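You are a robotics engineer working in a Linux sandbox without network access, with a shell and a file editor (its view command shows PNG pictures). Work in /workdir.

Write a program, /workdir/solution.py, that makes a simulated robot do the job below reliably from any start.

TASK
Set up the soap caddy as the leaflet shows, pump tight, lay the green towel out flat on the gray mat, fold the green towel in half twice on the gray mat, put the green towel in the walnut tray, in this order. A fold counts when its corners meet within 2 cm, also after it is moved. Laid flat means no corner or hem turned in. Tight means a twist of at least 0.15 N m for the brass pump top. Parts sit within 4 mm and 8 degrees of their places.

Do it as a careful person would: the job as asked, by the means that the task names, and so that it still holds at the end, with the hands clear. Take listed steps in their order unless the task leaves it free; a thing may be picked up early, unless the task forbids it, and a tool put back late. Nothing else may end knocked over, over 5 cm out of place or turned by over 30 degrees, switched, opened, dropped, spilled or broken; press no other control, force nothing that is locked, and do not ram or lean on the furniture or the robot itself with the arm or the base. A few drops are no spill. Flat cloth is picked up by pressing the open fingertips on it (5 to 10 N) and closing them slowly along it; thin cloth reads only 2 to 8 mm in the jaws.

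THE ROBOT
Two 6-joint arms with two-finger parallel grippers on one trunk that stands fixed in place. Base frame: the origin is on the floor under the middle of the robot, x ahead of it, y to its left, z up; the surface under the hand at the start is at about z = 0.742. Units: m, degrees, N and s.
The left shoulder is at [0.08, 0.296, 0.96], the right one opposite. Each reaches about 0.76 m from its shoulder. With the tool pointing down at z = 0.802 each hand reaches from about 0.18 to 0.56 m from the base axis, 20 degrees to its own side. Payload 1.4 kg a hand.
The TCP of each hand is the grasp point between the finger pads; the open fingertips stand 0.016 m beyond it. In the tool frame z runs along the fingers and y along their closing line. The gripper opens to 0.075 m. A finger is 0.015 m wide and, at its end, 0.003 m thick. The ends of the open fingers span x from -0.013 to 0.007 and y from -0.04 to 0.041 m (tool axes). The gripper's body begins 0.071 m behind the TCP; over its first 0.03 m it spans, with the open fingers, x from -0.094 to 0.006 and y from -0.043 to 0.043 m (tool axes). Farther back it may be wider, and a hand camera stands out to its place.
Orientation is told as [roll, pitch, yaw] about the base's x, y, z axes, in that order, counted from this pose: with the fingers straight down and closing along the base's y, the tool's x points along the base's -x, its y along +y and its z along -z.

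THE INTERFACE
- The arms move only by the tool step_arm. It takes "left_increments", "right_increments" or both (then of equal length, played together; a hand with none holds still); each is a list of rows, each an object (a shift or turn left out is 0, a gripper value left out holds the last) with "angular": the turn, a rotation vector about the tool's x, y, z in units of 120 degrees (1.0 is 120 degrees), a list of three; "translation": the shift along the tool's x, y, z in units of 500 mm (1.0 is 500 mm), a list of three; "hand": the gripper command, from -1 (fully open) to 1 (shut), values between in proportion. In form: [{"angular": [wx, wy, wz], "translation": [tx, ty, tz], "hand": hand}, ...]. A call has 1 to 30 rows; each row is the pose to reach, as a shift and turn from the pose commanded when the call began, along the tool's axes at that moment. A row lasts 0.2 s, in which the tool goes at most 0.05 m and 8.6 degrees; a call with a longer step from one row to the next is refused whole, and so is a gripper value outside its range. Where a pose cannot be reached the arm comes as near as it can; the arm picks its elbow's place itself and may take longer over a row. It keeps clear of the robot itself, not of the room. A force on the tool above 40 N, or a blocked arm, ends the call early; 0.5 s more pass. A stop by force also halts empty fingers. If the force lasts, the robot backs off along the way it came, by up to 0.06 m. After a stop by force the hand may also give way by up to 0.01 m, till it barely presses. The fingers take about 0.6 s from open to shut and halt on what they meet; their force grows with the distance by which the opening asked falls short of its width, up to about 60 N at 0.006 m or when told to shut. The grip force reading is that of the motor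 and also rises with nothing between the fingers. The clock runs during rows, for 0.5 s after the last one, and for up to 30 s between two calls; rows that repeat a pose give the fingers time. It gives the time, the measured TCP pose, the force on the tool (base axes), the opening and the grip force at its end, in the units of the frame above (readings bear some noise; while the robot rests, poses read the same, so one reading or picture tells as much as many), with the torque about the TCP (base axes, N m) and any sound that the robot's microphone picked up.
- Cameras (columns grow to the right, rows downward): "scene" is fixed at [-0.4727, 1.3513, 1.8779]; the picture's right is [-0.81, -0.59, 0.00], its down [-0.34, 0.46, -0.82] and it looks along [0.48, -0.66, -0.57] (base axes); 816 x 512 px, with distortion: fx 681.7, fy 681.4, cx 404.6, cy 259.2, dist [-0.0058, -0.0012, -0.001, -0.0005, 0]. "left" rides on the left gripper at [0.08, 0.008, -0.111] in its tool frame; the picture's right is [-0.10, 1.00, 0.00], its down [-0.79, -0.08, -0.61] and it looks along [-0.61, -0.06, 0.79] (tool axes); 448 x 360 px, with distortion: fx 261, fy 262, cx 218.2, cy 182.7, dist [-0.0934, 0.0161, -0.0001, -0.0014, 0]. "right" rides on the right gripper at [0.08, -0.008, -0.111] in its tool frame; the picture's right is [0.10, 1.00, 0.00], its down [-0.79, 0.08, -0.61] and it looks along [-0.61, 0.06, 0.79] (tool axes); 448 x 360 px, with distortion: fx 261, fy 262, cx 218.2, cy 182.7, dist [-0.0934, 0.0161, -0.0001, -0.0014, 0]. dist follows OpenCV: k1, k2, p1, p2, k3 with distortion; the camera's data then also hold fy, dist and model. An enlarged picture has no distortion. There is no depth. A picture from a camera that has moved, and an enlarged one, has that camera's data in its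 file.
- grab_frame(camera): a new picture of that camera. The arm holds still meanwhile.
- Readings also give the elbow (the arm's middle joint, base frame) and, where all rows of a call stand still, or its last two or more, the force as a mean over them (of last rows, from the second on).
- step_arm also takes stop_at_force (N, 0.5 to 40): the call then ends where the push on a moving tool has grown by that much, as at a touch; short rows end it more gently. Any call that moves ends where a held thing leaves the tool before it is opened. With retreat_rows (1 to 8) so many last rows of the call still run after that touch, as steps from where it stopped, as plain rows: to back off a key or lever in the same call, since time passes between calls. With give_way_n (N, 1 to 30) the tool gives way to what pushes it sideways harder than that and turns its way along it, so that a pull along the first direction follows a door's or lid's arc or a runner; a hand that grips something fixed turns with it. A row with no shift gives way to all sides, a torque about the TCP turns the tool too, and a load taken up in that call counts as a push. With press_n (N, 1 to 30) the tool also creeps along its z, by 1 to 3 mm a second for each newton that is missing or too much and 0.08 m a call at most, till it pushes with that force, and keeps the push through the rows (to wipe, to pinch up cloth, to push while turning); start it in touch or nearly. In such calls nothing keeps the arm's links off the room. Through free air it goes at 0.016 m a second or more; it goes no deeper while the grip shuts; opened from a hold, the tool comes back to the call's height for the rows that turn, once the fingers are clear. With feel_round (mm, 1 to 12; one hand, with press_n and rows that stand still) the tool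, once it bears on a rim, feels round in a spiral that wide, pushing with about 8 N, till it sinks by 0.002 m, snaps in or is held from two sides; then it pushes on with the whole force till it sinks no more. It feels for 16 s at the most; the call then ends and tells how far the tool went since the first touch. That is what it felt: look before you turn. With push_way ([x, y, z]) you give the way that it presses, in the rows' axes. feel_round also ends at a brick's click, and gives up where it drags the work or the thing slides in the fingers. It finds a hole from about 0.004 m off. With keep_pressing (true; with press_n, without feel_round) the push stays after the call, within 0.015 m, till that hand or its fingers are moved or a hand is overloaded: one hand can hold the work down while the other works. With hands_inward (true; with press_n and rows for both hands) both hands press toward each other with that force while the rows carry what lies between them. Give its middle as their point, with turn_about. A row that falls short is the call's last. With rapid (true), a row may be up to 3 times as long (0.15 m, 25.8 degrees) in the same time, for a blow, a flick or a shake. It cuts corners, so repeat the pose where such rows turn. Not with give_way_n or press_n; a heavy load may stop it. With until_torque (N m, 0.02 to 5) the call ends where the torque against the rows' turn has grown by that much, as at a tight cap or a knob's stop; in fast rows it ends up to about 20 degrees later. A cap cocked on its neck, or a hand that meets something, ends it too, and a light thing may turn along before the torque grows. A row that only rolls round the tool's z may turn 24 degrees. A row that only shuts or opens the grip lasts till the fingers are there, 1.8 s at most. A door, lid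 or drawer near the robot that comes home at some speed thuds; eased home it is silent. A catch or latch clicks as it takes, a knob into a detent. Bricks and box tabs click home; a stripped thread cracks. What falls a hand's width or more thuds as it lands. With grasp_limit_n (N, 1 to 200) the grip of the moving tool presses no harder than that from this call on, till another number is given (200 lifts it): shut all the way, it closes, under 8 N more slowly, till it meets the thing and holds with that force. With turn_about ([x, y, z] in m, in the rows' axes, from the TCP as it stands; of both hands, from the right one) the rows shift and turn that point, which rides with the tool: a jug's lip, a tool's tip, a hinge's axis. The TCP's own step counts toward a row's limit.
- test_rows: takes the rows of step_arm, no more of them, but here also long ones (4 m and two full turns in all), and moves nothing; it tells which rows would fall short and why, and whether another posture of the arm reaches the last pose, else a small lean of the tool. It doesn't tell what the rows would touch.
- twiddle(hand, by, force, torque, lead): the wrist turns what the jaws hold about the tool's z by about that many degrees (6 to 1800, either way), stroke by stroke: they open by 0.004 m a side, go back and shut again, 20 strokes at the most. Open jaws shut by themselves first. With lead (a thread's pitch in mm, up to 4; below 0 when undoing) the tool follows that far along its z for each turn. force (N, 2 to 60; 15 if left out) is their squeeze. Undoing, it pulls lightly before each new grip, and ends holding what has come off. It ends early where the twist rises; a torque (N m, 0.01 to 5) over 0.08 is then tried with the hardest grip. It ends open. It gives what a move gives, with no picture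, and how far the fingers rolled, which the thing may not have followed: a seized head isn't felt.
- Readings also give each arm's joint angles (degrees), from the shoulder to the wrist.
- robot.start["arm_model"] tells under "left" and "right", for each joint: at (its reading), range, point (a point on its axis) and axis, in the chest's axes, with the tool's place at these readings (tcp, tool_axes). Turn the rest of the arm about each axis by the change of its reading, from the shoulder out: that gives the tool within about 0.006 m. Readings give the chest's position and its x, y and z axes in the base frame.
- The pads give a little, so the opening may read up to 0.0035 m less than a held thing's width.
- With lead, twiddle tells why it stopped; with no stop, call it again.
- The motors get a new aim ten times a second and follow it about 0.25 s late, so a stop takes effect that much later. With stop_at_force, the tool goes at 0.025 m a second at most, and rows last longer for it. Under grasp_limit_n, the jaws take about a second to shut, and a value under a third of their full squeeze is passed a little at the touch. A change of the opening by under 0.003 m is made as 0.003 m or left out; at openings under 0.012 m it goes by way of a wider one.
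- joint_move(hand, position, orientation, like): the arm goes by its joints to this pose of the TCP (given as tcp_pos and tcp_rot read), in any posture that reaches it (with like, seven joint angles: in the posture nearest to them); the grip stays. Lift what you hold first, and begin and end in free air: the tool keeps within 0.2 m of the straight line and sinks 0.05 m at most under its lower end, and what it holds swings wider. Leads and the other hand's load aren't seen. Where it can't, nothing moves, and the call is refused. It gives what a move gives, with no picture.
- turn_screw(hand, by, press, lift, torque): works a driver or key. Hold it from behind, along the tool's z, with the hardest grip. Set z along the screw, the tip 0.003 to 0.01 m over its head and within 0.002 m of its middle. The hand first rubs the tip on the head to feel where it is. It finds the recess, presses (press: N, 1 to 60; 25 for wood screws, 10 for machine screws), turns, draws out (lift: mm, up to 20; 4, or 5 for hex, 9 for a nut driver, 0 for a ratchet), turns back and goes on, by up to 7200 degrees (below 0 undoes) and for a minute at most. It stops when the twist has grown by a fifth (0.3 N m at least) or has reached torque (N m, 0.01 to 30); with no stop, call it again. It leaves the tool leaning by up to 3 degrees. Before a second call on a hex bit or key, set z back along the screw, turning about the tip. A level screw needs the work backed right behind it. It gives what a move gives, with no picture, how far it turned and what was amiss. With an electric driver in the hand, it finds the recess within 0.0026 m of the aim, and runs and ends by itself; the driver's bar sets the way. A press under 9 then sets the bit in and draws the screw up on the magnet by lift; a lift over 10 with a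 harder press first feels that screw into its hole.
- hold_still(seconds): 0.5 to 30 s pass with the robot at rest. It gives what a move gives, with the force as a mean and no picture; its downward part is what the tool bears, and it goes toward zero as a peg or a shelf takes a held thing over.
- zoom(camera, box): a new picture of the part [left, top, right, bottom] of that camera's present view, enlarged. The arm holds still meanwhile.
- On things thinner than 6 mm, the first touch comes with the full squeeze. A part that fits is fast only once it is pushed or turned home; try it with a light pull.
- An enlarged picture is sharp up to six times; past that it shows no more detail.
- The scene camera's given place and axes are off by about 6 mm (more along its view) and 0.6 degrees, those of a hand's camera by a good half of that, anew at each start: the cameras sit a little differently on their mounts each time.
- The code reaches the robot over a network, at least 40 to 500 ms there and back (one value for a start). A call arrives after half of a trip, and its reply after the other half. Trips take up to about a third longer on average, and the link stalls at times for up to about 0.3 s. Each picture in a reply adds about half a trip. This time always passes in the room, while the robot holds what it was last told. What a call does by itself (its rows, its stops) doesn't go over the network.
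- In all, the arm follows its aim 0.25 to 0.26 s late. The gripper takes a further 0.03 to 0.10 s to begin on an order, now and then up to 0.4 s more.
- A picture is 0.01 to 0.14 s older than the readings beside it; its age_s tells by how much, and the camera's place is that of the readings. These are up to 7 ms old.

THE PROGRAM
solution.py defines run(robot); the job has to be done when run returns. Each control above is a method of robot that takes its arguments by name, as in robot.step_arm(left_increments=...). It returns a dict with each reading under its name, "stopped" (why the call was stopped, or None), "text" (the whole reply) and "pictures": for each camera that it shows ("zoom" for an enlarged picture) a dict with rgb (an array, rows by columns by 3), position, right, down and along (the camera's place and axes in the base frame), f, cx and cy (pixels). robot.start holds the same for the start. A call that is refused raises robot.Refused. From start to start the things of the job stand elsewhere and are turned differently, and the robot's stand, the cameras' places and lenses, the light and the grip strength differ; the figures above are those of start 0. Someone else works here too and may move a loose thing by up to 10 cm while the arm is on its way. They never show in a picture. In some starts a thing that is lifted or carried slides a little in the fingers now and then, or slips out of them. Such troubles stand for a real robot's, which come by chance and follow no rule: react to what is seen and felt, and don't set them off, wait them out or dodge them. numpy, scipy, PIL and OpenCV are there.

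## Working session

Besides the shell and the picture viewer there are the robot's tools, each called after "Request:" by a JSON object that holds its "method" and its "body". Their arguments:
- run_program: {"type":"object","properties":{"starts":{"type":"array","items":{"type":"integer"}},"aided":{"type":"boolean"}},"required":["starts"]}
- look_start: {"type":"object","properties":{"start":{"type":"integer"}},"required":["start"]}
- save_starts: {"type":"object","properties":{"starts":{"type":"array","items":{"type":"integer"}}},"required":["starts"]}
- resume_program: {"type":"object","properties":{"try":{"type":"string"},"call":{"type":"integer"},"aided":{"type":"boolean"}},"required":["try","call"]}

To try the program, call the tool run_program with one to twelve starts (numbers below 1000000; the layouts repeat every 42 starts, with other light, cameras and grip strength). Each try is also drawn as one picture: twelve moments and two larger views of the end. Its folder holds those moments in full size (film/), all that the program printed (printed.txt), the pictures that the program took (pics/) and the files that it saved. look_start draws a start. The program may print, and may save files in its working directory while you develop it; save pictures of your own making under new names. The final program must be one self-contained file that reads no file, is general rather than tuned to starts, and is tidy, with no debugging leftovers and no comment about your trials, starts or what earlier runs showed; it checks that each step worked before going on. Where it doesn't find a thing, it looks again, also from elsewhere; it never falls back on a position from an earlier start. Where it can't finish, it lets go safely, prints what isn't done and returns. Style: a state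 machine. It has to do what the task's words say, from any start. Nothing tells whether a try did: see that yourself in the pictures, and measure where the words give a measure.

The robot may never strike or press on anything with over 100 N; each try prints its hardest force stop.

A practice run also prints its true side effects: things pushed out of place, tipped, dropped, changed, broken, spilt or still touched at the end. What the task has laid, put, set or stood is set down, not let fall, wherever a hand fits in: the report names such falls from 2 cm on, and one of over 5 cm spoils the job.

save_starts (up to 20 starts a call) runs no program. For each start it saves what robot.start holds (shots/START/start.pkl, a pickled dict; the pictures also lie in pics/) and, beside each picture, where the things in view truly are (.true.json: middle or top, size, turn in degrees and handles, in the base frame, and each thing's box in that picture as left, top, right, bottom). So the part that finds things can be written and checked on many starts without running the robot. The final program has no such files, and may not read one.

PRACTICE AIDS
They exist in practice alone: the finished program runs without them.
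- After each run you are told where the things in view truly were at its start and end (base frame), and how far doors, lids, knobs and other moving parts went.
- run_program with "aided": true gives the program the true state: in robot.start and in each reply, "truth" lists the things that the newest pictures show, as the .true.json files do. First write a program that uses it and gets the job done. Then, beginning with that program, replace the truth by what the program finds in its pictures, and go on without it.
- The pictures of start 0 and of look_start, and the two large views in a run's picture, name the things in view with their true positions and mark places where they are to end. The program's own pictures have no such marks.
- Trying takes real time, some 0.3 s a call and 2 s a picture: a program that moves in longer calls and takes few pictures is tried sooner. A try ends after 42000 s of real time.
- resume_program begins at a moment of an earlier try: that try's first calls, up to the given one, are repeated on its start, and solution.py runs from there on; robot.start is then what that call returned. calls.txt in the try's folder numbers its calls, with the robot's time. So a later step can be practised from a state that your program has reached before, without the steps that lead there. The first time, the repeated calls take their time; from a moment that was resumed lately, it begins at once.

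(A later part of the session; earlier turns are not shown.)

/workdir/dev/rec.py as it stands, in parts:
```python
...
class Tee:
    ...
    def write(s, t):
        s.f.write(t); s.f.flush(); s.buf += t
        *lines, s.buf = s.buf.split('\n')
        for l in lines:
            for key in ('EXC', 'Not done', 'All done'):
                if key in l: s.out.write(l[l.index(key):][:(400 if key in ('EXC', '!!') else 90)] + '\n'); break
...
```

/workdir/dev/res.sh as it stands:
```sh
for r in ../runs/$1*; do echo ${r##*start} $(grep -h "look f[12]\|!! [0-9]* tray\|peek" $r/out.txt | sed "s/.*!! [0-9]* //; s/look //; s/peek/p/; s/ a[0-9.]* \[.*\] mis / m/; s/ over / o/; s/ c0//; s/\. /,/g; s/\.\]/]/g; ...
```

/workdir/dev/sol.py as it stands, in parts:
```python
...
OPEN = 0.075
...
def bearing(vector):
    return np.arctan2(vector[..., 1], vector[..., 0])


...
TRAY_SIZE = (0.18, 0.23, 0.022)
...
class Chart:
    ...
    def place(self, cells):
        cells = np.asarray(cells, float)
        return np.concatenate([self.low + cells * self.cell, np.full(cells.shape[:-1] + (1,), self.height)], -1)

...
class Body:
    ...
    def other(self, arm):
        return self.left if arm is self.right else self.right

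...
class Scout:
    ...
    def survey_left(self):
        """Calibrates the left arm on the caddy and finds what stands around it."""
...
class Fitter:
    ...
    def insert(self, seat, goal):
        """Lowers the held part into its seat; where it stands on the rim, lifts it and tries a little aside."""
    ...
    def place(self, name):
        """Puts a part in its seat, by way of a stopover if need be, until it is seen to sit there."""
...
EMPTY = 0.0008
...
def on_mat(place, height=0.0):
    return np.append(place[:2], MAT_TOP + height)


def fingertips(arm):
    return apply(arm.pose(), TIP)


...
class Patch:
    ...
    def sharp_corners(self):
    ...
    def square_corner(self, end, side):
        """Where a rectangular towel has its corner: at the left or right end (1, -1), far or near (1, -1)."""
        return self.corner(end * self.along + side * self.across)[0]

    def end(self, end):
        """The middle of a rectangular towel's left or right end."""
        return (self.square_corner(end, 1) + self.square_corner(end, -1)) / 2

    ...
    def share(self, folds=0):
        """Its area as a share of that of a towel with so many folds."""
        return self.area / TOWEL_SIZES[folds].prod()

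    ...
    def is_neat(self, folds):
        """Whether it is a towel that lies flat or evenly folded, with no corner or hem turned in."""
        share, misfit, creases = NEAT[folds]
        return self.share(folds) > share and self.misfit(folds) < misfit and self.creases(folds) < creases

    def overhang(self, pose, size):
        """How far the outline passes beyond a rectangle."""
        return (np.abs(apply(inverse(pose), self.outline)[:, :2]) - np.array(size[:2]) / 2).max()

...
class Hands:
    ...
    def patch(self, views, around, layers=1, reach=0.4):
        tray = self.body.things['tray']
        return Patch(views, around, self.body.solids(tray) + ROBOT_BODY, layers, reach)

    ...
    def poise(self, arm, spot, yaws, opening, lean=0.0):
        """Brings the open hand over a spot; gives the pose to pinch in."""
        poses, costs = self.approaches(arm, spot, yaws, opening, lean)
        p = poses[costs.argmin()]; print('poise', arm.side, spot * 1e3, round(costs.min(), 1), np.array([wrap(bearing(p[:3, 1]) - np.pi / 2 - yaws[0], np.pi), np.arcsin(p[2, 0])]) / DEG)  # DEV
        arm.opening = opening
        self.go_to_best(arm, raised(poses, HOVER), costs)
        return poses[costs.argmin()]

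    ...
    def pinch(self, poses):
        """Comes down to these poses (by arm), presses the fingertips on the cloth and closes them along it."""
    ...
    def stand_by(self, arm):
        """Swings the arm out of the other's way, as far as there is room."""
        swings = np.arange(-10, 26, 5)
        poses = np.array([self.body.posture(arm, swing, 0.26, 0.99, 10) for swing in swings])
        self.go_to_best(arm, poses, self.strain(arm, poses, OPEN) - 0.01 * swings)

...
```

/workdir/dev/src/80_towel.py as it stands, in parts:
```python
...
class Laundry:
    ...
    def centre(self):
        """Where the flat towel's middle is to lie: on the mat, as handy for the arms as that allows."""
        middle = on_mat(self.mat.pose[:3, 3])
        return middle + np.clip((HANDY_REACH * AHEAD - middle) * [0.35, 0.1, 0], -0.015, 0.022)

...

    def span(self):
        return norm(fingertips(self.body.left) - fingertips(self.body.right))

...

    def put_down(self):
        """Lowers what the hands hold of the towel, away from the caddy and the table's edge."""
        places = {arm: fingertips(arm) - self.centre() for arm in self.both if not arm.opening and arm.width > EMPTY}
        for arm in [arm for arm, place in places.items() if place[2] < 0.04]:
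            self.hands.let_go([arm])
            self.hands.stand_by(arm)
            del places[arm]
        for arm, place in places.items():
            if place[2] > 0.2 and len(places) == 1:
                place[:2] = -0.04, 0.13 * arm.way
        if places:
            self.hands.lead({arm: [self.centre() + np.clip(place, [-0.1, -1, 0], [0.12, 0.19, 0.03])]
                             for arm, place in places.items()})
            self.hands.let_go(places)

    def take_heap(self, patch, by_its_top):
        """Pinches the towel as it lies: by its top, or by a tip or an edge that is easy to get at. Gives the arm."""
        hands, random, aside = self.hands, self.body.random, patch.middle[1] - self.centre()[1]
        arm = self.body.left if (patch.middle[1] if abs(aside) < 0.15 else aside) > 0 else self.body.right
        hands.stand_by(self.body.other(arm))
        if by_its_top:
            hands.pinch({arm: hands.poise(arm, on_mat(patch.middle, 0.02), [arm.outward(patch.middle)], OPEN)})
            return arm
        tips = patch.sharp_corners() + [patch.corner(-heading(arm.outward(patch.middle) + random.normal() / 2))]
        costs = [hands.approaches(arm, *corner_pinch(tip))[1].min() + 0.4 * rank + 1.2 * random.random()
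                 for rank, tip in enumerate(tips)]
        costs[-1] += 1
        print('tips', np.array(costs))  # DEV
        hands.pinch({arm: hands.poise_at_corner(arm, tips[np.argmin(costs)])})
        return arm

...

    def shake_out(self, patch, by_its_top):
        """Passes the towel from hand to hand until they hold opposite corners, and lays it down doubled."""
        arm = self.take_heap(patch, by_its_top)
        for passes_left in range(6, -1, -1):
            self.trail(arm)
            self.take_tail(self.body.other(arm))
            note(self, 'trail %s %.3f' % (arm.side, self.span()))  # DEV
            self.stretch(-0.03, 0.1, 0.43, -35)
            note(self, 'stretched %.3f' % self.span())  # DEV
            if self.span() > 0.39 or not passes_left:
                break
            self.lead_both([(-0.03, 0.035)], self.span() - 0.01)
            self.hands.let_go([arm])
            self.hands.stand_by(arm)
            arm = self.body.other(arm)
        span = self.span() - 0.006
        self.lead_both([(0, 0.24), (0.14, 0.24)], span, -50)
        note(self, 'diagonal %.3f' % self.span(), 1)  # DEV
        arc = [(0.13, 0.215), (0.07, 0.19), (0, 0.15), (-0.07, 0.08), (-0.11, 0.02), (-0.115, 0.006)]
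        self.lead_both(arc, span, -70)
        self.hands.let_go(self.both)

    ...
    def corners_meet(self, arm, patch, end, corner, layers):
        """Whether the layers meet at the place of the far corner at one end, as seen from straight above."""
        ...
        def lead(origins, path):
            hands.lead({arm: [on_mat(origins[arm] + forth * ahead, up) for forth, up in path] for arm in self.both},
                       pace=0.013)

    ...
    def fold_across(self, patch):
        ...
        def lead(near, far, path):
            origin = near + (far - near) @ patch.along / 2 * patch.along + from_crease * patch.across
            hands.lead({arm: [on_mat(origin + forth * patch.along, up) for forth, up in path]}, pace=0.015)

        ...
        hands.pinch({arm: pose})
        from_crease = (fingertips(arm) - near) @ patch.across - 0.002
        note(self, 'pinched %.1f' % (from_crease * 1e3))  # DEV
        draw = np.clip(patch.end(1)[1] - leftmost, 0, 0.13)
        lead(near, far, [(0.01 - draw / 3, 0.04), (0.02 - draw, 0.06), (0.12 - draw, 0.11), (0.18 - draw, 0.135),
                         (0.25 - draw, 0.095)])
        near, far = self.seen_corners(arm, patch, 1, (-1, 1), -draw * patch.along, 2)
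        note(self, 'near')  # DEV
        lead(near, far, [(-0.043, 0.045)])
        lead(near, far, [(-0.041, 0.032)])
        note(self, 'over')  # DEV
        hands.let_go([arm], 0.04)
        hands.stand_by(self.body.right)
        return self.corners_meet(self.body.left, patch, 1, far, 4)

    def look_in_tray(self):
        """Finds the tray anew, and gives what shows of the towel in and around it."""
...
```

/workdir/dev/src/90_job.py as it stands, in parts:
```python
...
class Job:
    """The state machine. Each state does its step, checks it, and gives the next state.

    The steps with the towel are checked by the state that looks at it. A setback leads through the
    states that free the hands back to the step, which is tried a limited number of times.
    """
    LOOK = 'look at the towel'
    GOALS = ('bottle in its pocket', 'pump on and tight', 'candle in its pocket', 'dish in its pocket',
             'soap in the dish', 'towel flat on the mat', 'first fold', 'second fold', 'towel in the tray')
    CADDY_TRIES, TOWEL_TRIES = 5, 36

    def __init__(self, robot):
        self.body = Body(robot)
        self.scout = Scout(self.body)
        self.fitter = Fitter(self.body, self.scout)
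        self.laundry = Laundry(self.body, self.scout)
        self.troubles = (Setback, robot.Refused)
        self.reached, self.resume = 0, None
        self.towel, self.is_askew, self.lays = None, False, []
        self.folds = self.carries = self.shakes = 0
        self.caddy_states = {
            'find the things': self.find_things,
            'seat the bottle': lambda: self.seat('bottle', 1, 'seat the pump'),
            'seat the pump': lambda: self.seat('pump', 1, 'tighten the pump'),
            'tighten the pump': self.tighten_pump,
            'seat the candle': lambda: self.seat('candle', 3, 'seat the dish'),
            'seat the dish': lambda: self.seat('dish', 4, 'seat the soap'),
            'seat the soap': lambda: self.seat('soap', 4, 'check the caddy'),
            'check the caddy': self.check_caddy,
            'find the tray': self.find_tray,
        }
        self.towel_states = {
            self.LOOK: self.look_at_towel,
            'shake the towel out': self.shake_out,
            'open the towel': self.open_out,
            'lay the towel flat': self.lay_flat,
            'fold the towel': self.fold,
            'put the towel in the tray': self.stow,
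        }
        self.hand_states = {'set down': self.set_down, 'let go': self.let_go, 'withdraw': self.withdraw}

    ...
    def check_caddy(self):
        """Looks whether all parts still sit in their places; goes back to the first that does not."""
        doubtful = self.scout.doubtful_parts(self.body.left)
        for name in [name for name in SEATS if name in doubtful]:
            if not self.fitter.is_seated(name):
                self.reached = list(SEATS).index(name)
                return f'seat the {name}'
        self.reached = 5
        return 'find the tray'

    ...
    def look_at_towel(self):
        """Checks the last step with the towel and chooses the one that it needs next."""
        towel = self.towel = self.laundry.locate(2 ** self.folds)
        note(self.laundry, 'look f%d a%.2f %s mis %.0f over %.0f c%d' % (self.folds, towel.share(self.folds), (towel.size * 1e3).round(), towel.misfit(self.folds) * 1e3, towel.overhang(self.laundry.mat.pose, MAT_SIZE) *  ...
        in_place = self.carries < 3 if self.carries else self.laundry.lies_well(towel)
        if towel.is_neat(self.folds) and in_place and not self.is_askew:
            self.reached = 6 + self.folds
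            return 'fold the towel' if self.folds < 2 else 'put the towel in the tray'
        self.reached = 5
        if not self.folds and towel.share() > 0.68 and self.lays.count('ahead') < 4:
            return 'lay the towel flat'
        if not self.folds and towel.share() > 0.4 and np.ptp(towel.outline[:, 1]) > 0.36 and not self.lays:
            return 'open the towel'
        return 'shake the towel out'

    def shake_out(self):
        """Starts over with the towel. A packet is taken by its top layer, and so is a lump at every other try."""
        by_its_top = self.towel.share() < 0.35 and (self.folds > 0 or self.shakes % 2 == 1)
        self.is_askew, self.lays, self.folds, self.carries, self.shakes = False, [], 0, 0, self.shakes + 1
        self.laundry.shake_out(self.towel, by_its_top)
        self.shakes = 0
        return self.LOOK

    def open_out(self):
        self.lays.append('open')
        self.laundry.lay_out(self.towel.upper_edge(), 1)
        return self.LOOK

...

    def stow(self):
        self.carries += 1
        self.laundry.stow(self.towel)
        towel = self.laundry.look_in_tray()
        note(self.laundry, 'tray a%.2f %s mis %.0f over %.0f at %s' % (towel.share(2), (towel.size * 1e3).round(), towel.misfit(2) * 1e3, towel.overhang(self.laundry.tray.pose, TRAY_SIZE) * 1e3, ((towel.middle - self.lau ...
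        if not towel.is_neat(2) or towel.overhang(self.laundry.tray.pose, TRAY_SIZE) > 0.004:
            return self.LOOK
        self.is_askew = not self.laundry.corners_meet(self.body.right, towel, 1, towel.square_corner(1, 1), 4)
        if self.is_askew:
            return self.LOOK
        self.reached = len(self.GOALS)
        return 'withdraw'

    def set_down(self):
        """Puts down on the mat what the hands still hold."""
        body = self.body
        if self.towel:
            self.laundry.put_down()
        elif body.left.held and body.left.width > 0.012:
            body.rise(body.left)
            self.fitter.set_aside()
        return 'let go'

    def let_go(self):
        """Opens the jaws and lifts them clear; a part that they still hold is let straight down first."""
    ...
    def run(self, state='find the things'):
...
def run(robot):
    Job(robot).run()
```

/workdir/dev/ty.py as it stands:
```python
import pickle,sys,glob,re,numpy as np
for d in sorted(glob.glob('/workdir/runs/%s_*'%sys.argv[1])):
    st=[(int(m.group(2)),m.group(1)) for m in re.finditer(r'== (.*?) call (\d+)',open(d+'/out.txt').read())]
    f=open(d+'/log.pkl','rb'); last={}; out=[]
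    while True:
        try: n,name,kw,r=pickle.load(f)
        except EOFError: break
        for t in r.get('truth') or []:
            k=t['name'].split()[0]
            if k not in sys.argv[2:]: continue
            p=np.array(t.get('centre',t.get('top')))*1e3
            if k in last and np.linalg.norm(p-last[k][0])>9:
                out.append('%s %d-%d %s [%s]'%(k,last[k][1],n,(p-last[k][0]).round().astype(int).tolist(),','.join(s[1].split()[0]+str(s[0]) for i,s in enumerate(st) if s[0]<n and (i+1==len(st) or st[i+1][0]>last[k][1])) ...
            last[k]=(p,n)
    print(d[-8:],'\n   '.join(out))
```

```bash
cd /workdir/dev
cp -r src src_059; cat src/40_motion.py; grep -n "tray\|TRAY" src/20_things.py src/50_scout.py
```

```text
# ---------------------------------------------------------------- moving

FRICTION = np.array([0.24, 0.6, 0.56, 0.28, 0.34, 0.27]) * DEG
JOINT_COST = np.array([1.3, 1.3, 1.1, 0.9, 0.9, 0.8])
TABLE_SLAB = Solid(shift([0.5, 0, TABLE - 0.5]), (2, 3, 1))
OVER_THE_TABLE = Solid(shift([0.7, 0, 0.345]), (1, 2, 1))
FULL_SQUEEZE = 200
LINE_OF_SIGHT = unit(np.array([0.0, -0.36, 1.0]))


class Arm:
    """One arm: its latest readings, what it holds, and its calibrated kinematics.

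    Joint angles are in the motors' terms, poses are true ones. The wind is how far the command
    leads each joint to overcome its friction; the slack is what the last picture showed to be off.
    """

    def __init__(self, side, start):
        self.side, self.way = side, 1 if side == 'left' else -1
        self.play, self.wind, self.slack = np.zeros((3, 6))
        self.opening = OPEN
        self.held, self.grasp = None, None
        self.note(start)
        self.rig = Rig(side, inverse(forward(side, self.joints)) @ stated_camera(start['pictures'][side]))

    def note(self, reply):
        roll, pitch, yaw = np.array(reply[f'{self.side}_tcp_rot']) * DEG
        pose = shift(reply[f'{self.side}_tcp_pos']) @ turn('z', yaw) @ turn('y', pitch) @ turn('x', roll)
        self.joints = backward(self.side, pose @ turn('y', np.pi))
        self.width = reply[f'{self.side}_grip_width']
        self.carry_along()

    def carry_along(self):
        if self.held:
            self.held.pose = self.pose() @ self.grasp

    def frames(self, joints):
        return link_frames(self.side, joints + self.rig.error(joints, self.play) + self.slack)

    def pose(self, joints=None):
        return tool_pose(self.frames(self.joints if joints is None else joints))

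    def solve(self, poses):
        joints = true = backward(self.side, poses) - self.slack
        for _ in range(3):
            joints = true - self.rig.error(np.maximum(joints, JOINT_LOW - JOINT_RESERVE), self.play)
        return joints

    def outward(self, place):
        """The direction from the arm's base to a place."""
        return bearing(place - ARM_BASE[self.side])

    def balls(self, joints):
        """The arm and the hand's body as balls: centres and radii. The camera is the last."""
        frames = self.frames(joints)
        sets = [(frames[link], np.array(balls)) for link, balls in ARM_BALLS.items()]
        sets.append((tool_pose(frames), HAND_BALLS))
        return (np.concatenate([apply(frame, balls[:, :3]) for frame, balls in sets], -2),
                np.concatenate([balls[:, 3] for _, balls in sets]))

    def obstacle(self, joints=None):
        joints = self.joints if joints is None else joints
        centres, radii = self.balls(joints)
        fingers = apply(self.pose(joints), finger_points(self.width)[::4])
        return Balls(np.vstack([centres, fingers]), np.concatenate([radii, np.full(len(fingers), 0.008)]))

    def room(self, joints, obstacles, points):
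        """Clearance of the arm and of these points of the tool frame, for each set of joint angles."""
        centres, radii = self.balls(joints)
        links = len(radii) - len(HAND_BALLS)
        to_itself = (norm(centres[..., :links, :] - centres[..., -1:, :]) - radii[:links] - radii[-1]).min(-1)
        moving = len(ARM_BALLS[1])
        body = np.minimum(to_itself, gap(centres[..., moving:, :], radii[moving:], obstacles)) - 0.004
        return np.minimum(body, gap(apply(self.pose(joints), points), 0.0, obstacles))

    def tool_points(self):
        """The fingers and what they hold, as points of the tool frame."""
        load = [solid.skin() for solid in self.held.solids(self.grasp)] if self.held else []
        return np.vstack([finger_points(self.width)] + load)

    def commands(self, path):
        """The joint angles to command along a path, from the present ones on, and the winds there."""
        path = np.vstack([self.joints, path])
        winds = [self.wind]
        for step in np.diff(path, axis=0):
            winds.append(np.clip(winds[-1] + 5 * step, -FRICTION, FRICTION))
        return path + winds, np.array(winds)


def hand_yaw(arm):
    return bearing(arm.pose()[:3, 1]) - np.pi / 2


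def joint_line(first, second):
    count = int(np.abs(second - first).max() / (1.5 * DEG)) + 1
    return np.linspace(first, second, count + 1)[1:]


def resample(values, stations, wanted):
    return np.stack([np.interp(wanted, stations, column) for column in np.transpose(values)], -1)


def as_row(step, opening):
    return {'translation': (step[:3, 3] / 0.5).tolist(),
            'angular': (Rotation.from_matrix(step[:3, :3]).as_rotvec() / (120 * DEG)).tolist(),
            'hand': float(np.clip(1 - 2 * opening / OPEN, -1, 1))}


class Body:
    """The robot with what it knows of the room: moves that keep clear of things, and pictures."""

    def __init__(self, robot):
        self.robot = robot
        self.left, self.right = Arm('left', robot.start), Arm('right', robot.start)
        self.things = make_things()
        self.unseen = {'table': OVER_THE_TABLE, 'ahead': Solid(shift([1.02, 0, 0.88]), (1, 2, 0.3)),
                       'right': Solid(shift([0.5, -0.93, 1]), (2, 1, 2))}
        self.random = np.random.default_rng(0)
        self.wood, self.reply = {}, robot.start

    def other(self, arm):
        return self.left if arm is self.right else self.right

    def solids(self, *but):
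        return others(self.things.values(), *but)

    def furniture(self):
        return [TABLE_SLAB, *ROBOT_BODY, *self.unseen.values()]

    def obstacles(self, arm, *but):
        return self.furniture() + self.solids(arm.held, *but) + [self.other(arm).obstacle()]

    def send(self, **arguments):
        """Calls step_arm and takes in its readings; tells whether the rows ran to their end."""
        self.reply = self.robot.step_arm(**arguments)
        self.left.note(self.reply)
        self.right.note(self.reply)
        if self.left.held and 'left the tool' in (self.reply['stopped'] or ''):
            self.lose(self.left)
        return not self.reply['stopped'] and 'out of reach' not in self.reply['text']

    def drive(self, paths, pace=0.04, twist=8 * DEG, wait=0, **options):
        """Plays paths of joint angles (equally long, by arm); tells whether they ran to their end."""
        plans = {arm: arm.commands(path) for arm, path in paths.items()}
        effort = 1e-6
        for arm, (commands, _) in plans.items():
            poses = forward(arm.side, commands)
            steps = inverse(poses[:-1]) @ poses[1:]
            effort = np.maximum(effort, np.maximum(norm(steps[:, :3, 3]) / pace,
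                                                   Rotation.from_matrix(steps[:, :3, :3]).magnitude() / twist))
        stations = np.concatenate([[0], np.cumsum(effort)])
        moments = np.append(np.linspace(0, stations[-1], int(np.ceil(stations[-1])) + 1), [stations[-1]] * wait)
        for first in range(0, len(moments) - 1, 30):
            chunk, rows = moments[first:first + 31], {}
            for arm, (commands, winds) in plans.items():
                poses = forward(arm.side, resample(commands, stations, chunk))
                rows[f'{arm.side}_increments'] = [as_row(step, arm.opening) for step in inverse(poses[0]) @ poses[1:]]
                arm.wind = resample(winds, stations, chunk[-1])
                for step in np.diff(resample(commands - winds, stations, chunk), axis=0):
                    arm.play = np.clip(arm.play + step / 0.003, -1, 1)
            if not self.send(**rows, **options):
                return False
        return True

    @staticmethod
    def lose(arm):
        thing, arm.held.pose, arm.held = arm.held, None, None
        raise Setback(f'the {thing.name} slipped out of the jaws')

    def follow(self, courses, **options):
        """Moves tools through poses (equally many, by arm)."""
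        paths = {arm: arm.solve(np.array(poses)) for arm, poses in courses.items()}
        for arm, path in paths.items():
            if leeway(path, JOINT_RESERVE).min() < min(0, leeway(arm.joints, JOINT_RESERVE)):
                raise Setback(f"a move lies beyond the {arm.side} arm's reach")
        return self.drive(paths, **options)

    def glide(self, arm, *poses, **options):
        """Moves the tool in straight lines through the poses."""
        corners = [arm.pose(), *poses]
        return self.follow({arm: np.vstack([line(a, b, 0.004, 2 * DEG) for a, b in zip(corners, poses)])}, **options)

    def rise(self, arm, height=0.055):
        """Lifts the tool straight up, as far of that height as it reaches."""
        path = arm.solve(raised(arm.pose(), np.arange(0.005, height + 0.001, 0.005)))
        reachable = np.append(leeway(path, JOINT_RESERVE) >= 0, False).argmin()
        if reachable:
            self.drive({arm: path[:reachable]}, pace=0.015)

    def settle(self, arm, pose, within=0.0006, tries=3):
        """Works off what the soft joints leave of the way to a pose in free air."""
        for _ in range(tries):
            offset, vector = between(arm.pose(), pose)
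            if norm(offset * [1, 1, 0.6]) < within and norm(vector) < 15 * within:
                break
            self.glide(arm, pose)

    def set_jaws(self, arms, opening, force=FULL_SQUEEZE, wait=1, **options):
        for arm in arms:
            arm.opening = opening
        return self.drive({arm: [arm.joints] for arm in arms}, wait=wait, grasp_limit_n=force, **options)

    def waypoints(self, arm, ends):
        """Joint angles that a detour may pass: above the straight way, beside it, and anywhere near."""
        first, last = arm.pose(ends)
        midway, normal = line(first, last, 0.08, 1.0), self.random.normal
        above = [raised(pose, np.array([0.025, 0.05, 0.09, 0.14, 0.18])) for pose in [first, *midway]]
        beside = shift(normal(size=(50, 3)) * [0.08, 0.08, 0.008]) @ self.random.choice(midway, 50)
        scattered = ends.mean(0) + normal(size=(120, 6)) * [0.4, 0.4, 0.4, 0.5, 0.3, 0.7]
        return np.vstack([arm.solve(np.vstack(above + [beside] * bool(arm.held))), scattered])

    def route(self, arm, goal, margin):
        """A clear path of joint angles to the goal, or None. What is held stays low, and upright if it is."""
        obstacles, points = self.obstacles(arm), arm.tool_points()
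        ends = np.array([arm.joints, goal])
        end_poses, end_room = arm.pose(ends), arm.room(ends, obstacles, points)
        upright = arm.held and (end_poses @ arm.grasp)[:, 2, 2].min() > 0.95

        def allowed(joints):
            poses = arm.pose(joints)
            needed = (end_room + 0.2 * cdist(poses[:, :3, 3], end_poses[:, :3, 3])).min(-1) - 0.002
            good = arm.room(joints, obstacles, points) >= np.minimum(margin, needed)
            if arm.held:
                good &= poses[:, 2, 3] < end_poses[:, 2, 3].max() + 0.2
            return good & ((poses @ arm.grasp)[:, 2, 2] > 0.92) if upright else good

        if end_room[1] < -0.005:
            return None
        if allowed(joint_line(*ends)).all():
            return joint_line(*ends)
        stops = self.waypoints(arm, ends)
        stops = np.vstack([ends, stops[(leeway(stops) > 3 * DEG) & allowed(stops)][:55]])
        costs = cdist(stops * JOINT_COST, stops * JOINT_COST) + 0.1
        if arm.held:
            costs += 12 * np.maximum(arm.pose(stops)[:, 2, 3] - end_poses[:, 2, 3].max(), 0)
        for share in (0.5, 0.25, 0.75):
            i, j = np.nonzero(np.triu(np.isfinite(costs), 1))
            barred = ~allowed(stops[i] + share * (stops[j] - stops[i]))
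            costs[i[barred], j[barred]] = costs[j[barred], i[barred]] = np.inf
        for _ in range(250):
            distances, previous = dijkstra(costs, indices=1, return_predecessors=True)
            if not np.isfinite(distances[0]):
                break
            here, legs = 0, []
            while here != 1:
                legs.append(joint_line(stops[here], stops[previous[here]]))
                if not allowed(legs[-1]).all():
                    costs[here, previous[here]] = costs[previous[here], here] = np.inf
                    break
                here = previous[here]
            else:
                return np.vstack(legs)
        return None

    def travel(self, arm, pose, margin=0.018, **options):
        """Takes the tool to a pose on a path that keeps clear of everything known."""
        arm.slack = np.zeros(6)
        goal = arm.solve(pose)
        routes = (self.route(arm, goal, share * margin) for share in (1, 0.7, 0.5) if leeway(goal, JOINT_RESERVE) > 0)
        path = next((route for route in routes if route is not None), None)
        if path is None:
            raise Setback(f'no clear way for the {arm.side} arm')
        if not self.drive({arm: path}, **options):
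            raise Setback(f'the {arm.side} arm was stopped on its way')

    def posture(self, arm, swing, reach, height, tilt, twist=0):
        """A pose given about the arm's own base, in degrees; swing and twist count away from the other arm."""
        way = arm.way * DEG
        place = ARM_BASE[arm.side] * [1, 1, 0] + reach * heading(swing * way) + height * UP
        return hand_pose(place, (swing + twist) * way, tilt * DEG)

    def park(self, arm):
        self.travel(arm, self.posture(arm, -3, 0.26, 0.99, 10))

    def picture(self, arm, target=None, width=None):
        """A view from the hand's camera: the whole one, or enlarged to that width around a target."""
        box = WHOLE_VIEW
        if target is not None:
            local = apply(inverse(arm.pose() @ arm.rig.mount()), target)
            size = np.array(WHOLE_VIEW[2:])
            half = size / 2 * np.clip(260 * width / norm(local) / size[1], 0.25, 1)
            middle = np.clip(size / 2 + 255 * local[:2] / local[2], half, size - half)
            box = np.concatenate([middle - half, middle + half]).round().astype(int).tolist()
        picture = self.robot.zoom(camera=arm.side, box=box)['pictures']['zoom']
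        view = View(picture, arm, self.wood.get(arm.side))
        view.blank(self.other(arm).obstacle())
        self.wood[arm.side] = view.wood
        return view

    def aim(self, arm, target, distance, unlike=(), slant=0.0, subject=None, insistence=1.5):
        """Brings the camera to look at a target, from near the given slant and unlike the given views."""
        yaw, tilt, lean, span = grid(np.arange(-180, 180, 15) * DEG, np.arange(-35, 66, 10) * DEG,
                                     np.array([-20, 0, 20]) * DEG, distance * np.array([0.85, 1, 1.2, 1.5]))
        cameras = hand_pose(np.zeros(3), yaw, tilt, lean) @ arm.rig.mount()
        rays = cameras[:, :3, :3] @ LINE_OF_SIGHT
        eyes = target - rays * span[:, None]
        poses = hand_pose(eyes - cameras[:, :3, 3], yaw, tilt, lean)
        joints = arm.solve(poses)
        cost = 0.4 * norm((joints - arm.joints) * JOINT_COST) + 2.5 * np.abs(np.log(span / distance))
        cost += insistence * (np.arccos(-rays[:, 2]) - slant) ** 2
        for view in unlike:
            cost += 2 * np.exp(-(norm(rays - unit(target - view.eye)) / 0.45) ** 2)
        order = np.argsort(cost)
        obstacles, points = self.obstacles(arm), arm.tool_points()[::3]
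        screens = [solid for solid in self.solids(subject) + ROBOT_BODY if solid.distance(target) > 0.015]
        for batch in np.array_split(order[leeway(joints[order]) > 4 * DEG], 8):
            for k in batch[arm.room(joints[batch], obstacles, points) > 0.025]:
                if not any(solid.hides(eyes[k], target, 0.008) for solid in screens):
                    return self.travel(arm, poses[k])
        raise Setback(f'no place for the {arm.side} camera to look from')


src/20_things.py:163:TRAY_SIZE = (0.18, 0.23, 0.022)
src/20_things.py:202:        Thing('tray', WALNUT, [block(TRAY_SIZE, 0.004)], walls(TRAY_SIZE, 0.006)),
src/50_scout.py:86:        """Calibrates the right arm on the tray and on what the left arm has seen: the mat and the caddy."""
src/50_scout.py:87:        body, mat, tray = self.body, self.things['mat'], self.things['tray']
src/50_scout.py:91:        glimpse(views[:4], tray)
src/50_scout.py:92:        views += self.circle(body.right, tray, [0.32, 0.25] * 3, 25 * DEG)
src/50_scout.py:93:        calibrate(body.right.rig, views, [mat, tray], [tray])
src/50_scout.py:95:        Fit(views, {tray: ON_TABLE}, [mat, self.things['caddy']], self.scenery, [body.right.rig]).run((10, 6, 3, 2))
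```

```bash
cd /workdir/dev; sh res.sh 058 | cut -c1-260
```

```text
102 courseleft[0,10]courseright[0,0]--184p2sl25[[62,-180,15],[113,172,13],[114,168,3],[61,-183,6]]0.52 --185p2sl17[[62,-180,15],[113,172,13],[114,168,3],[61,-183,6]]0.52 f1m8o-9[[-1,4],[1,3]] f2m9o-27[-1,2,7,-9][1,-0,-1,0]=16 --210p4sl3[[112,157,15],[112,152,9
103 courseleft[0,0]courseright[0,20]--167p2sl20[[139,170,14],[125,-178,22],[132,-182,5],[138,167,3]]0.51 --168p2sl31[[139,170,14],[125,-178,22],[132,-182,5],[138,167,3]]0.51 f1m7o11[[1,3],[-7,4]] f2m12o5[1,5,5,-10][-3,-2,0,4]=16 --201p4sl3[[134,96,9],[136,96,1
105 courseleft[0,0]courseright[0,0]--218p2sl18[[7,-172,6],[24,184,4],[23,185,17],[8,-165,20]]0.52 --219p2sl16[[7,-172,6],[24,184,4],[23,185,17],[8,-165,20]]0.52 f1m7o-15[[-1,1],[1,7]] f2m7o-27[2,3,5,-10][1,-0,1,-1]=14 --244p4sl4[[19,66,22],[21,77,3],[20,79,9],
11 courseleft[0,0]courseright[0,10]--186p2sl18[[50,-175,12],[66,173,15],[65,172,3],[46,-181,7]]0.52 --187p2sl24[[50,-175,12],[66,173,15],[65,172,3],[46,-181,7]]0.52 f1m5o-15[[1,1],[4,6]] f2m10o-66[7,7,1,-15][2,3,-5,0]=23 --212p4sl3[[59,134,18],[67,139,13],[66,
114 courseleft[0,0]courseright[0,20]--179p2sl20[[48,-162,6],[65,193,3],[66,197,8],[51,-154,18]]0.51 --180p2sl29[[48,-162,6],[65,193,3],[66,197,8],[51,-154,18]]0.51 f1m5o-20[[1,4],[3,8]] f2m8o-70c4[-1,3,10,-11][6,6,-3,-10]=22 --205p4sl4[[46,77,23],[62,87,3],[62
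116 courseleft[0,0]courseright[0,0]--166p2sl18[[60,184,9],[57,-169,24],[61,-174,10],[57,179,3]]0.52 --167p2sl16[[60,184,9],[57,-169,24],[61,-174,10],[57,179,3]]0.52 f1m5o-21[[3,5],[-4,5]] f2m11o-58c8[-4,-1,12,-8][-6,-4,5,5]=20 --192p4sl3[[84,32,8],[94,44,14],[
121 courseleft[0,0]courseright[0,0]--167p2sl18[[114,189,8],[123,-161,20],[125,-172,6],[114,184,3]]0.51 --168p2sl16[[114,189,8],[123,-161,20],[125,-172,6],[114,184,3]]0.51 f1m5o-4[[0,5],[-2,11]] f2m8o-9[-1,4,8,-12][7,7,-3,-11]=25 --193p4sl4[[122,134,8],[111,137
85 courseleft[0,0]courseright[0,0]--186p2sl18[[107,185,9],[104,-168,21],[104,-175,7],[107,181,4]]0.53 --187p2sl16[[107,185,9],[104,-168,21],[104,-175,7],[107,181,4]]0.53 f1m6o-18[[0,4],[0,7]] f2m6o-17[0,4,5,-10][-1,-1,1,2]=15 --220p4sl4[[112,45,8],[114,46,19],
86 courseleft[0,0]courseright[0,0]--161p2sl18[[101,182,9],[85,-171,18],[85,-175,6],[99,182,3]]0.52 --162p2sl17[[101,182,9],[85,-171,18],[85,-175,6],[99,182,3]]0.52 f1m8o-15[[2,0],[0,4]] f2m8o-30[2,2,7,-11][-3,-2,3,2]=18 --187p4sl4[[113,39,9],[119,43,18],[117,2
87 courseleft[0,0]courseright[0,10]--212p2sl19[[122,179,11],[113,-171,20],[113,-180,4],[122,177,3]]0.52 --213p2sl23[[122,179,11],[113,-171,20],[113,-180,4],[122,177,3]]0.52 f1m3o-10[[0,2],[0,9]] f2m30o25c476[-97,35,37,25][65,-24,-25,-16]=162 courseleft[0,0]cou
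90 courseleft[0,0]courseright[0,0]--312p2sl18[[60,178,10],[46,-174,17],[44,-179,8],[58,174,3]]0.52 --313p2sl16[[60,178,10],[46,-174,17],[44,-179,8],[58,174,3]]0.52 f1m5o-18[[2,4],[2,5]] f2m7o-70[-0,4,6,-10][-3,-1,3,2]=16 --338p4sl3[[65,126,8],[69,128,18],[67,1
92 courseleft[0,0]courseright[0,0]--169p2sl18[[112,-176,14],[114,176,17],[112,175,4],[110,-182,3]]0.53 --170p2sl15[[112,-176,14],[114,176,17],[112,175,4],[110,-182,3]]0.53 f1m7o-13[[2,1],[2,6]] f2m8o-17[-2,-1,8,-6][-3,1,0,3]=14 --203p4sl3[[112,83,14],[112,74,9
```

```bash
cd /workdir/dev; cat > /tmp/e.py <<'E'
import sys; sys.path.insert(0,'/workdir/dev')
from ed import *
T='/workdir/dev/src/80_towel.py'; J='/workdir/dev/src/90_job.py'
s=open(T).read()
a=s.index("    def put_down(self):"); b=s.index("        tips = patch.sharp_corners()")
s=s[:a]+'''    def put_down(self):
        """Lowers what the hands hold of the towel onto the mat, away from the caddy and the tray."""
        places = {arm: fingertips(arm) - self.centre() for arm in self.both if not arm.opening and arm.width > EMPTY}
        for arm in [arm for arm, place in places.items() if place[2] < 0.04]:
            self.hands.let_go([arm], 0.06)
            self.hands.stand_by(arm)
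            del places[arm]
        if places:
            most = np.array([0.1, 0.17 if len(places) == 2 else 0.08, 0.035])
            self.hands.lead({arm: [self.centre() + np.clip(place, -most, most)] for arm, place in places.items()})
            self.hands.let_go(places, OPEN)

    def take_heap(self, patch, top_end):
        """Pinches the towel as it lies and gives the arm that holds it.

        It takes the top layers near an end (1 left, -1 right), or else (0) a tip or an edge that is easy to get at.
        """
        hands, random, aside = self.hands, self.body.random, patch.middle[1] - self.centre()[1]
        arm = self.body.left if (patch.middle[1] if abs(aside) < 0.15 else aside) > 0 else self.body.right
        hands.stand_by(self.body.other(arm))
        if top_end:
            spot = on_mat(patch.end(top_end) - 0.03 * top_end * patch.along, 0.02)
            hands.pinch({arm: hands.poise(arm, spot, bearing(patch.along) + np.arange(4) * np.pi / 2, 0.05)})
            return arm
'''+s[b:]
s=s.replace("def shake_out(self, patch, by_its_top):","def shake_out(self, patch, top_end):").replace("self.take_heap(patch, by_its_top)","self.take_heap(patch, top_end)")
s=s.replace("lead(near, far, [(-0.043, 0.045)])","lead(near, far, [(-0.0445, 0.045)])").replace("lead(near, far, [(-0.041, 0.032)])","lead(near, far, [(-0.0425, 0.032)])")
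s=s.replace('''    def span(self):''','''    def is_in_tray(self, patch, margin):
        return self.tray.pose is not None and patch.overhang(self.tray.pose, TRAY_SIZE) < margin

    def span(self):''')
open(T,'w').write(s)
s=open(J).read()
a=s.index("    def shake_out(self):"); b=s.index("    def open_out(self):")
s=s[:a]+'''    def shake_out(self):
        """Starts over with the towel. A packet is opened by its top layers, and so is a lump at every other try."""
        top_end = (1 if self.folds else (0, 1, 0, -1)[self.shakes % 4]) if self.towel.share() < 0.35 else 0
        self.is_askew, self.lays, self.folds, self.carries, self.shakes = False, [], 0, 0, self.shakes + 1
        self.laundry.shake_out(self.towel, top_end)
        self.shakes = 0
        return self.LOOK

'''+s[b:]
a=s.index("    def stow(self):"); b=s.index("    def set_down(self):")
old=s[a:b]; notel=[l for l in old.splitlines(True) if l.rstrip().endswith('# DEV')][0]
s=s[:a]+'''    def stow(self):
        self.carries += 1
        self.laundry.stow(self.towel)
        return 'check the tray'

    def check_tray(self):
        towel = self.laundry.look_in_tray()
'''+notel+'''        if not (towel.is_neat(2) and self.laundry.is_in_tray(towel, 0.008)):
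            return self.LOOK
        if self.laundry.corners_meet(self.body.right, towel, 1, towel.square_corner(1, 1), 4):
            self.reached = len(self.GOALS)
        return 'withdraw'

'''+s[b:]
s=s.replace('''        self.reached = 5
        if not self.folds and towel.share() > 0.68''','''        if self.carries and self.laundry.is_in_tray(towel, 0.05):
            return 'withdraw'
        self.reached = 5
        if not self.folds and towel.share() > 0.68''')
s=s.replace('''        """Checks the last step with the towel and chooses the one that it needs next."""''','''        """Checks the last step with the towel and chooses the one that it needs next.

        It is not pulled out of the tray again, as the light tray would come along.
        """''')
s=s.replace("'first fold', 'second fold', 'towel in the tray')","'first fold', 'second fold', 'towel neatly in the tray')")
s=s.replace("""            'find the tray': self.find_tray,
        }""","""            'find the tray': self.find_tray,
            'check the tray': self.check_tray,
        }""")
s=s.replace('caddy_states','repeated_states').replace('CADDY_TRIES','TRIES')
open(J,'w').write(s)
E
python /tmp/e.py; cat > t_twice.py <<'E'
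def main(rec):
    j=Job(rec); j.scout.survey_left(); f=j.laundry.fold_across; n=[]
    def g(p): n.append(f(p)); return n[-1] and len(n)>1
    j.laundry.fold_across=g; j.TOWEL_TRIES=24; j.run('find the tray')
E
sh mk.sh t_twice.py; python - <<'E'
import sys; sys.path.insert(0,'/workdir/dev')
E
grep -n "repeated_states\|TRIES" src/90_job.py
```

```text
12:    TRIES, TOWEL_TRIES = 5, 36
23:        self.repeated_states = {
169:        self.resume = state if state in self.repeated_states else self.LOOK
173:        states, tries = {**self.repeated_states, **self.towel_states, **self.hand_states}, Counter()
176:            if tries[state] > (self.TRIES if state in self.repeated_states else self.TOWEL_TRIES):
```

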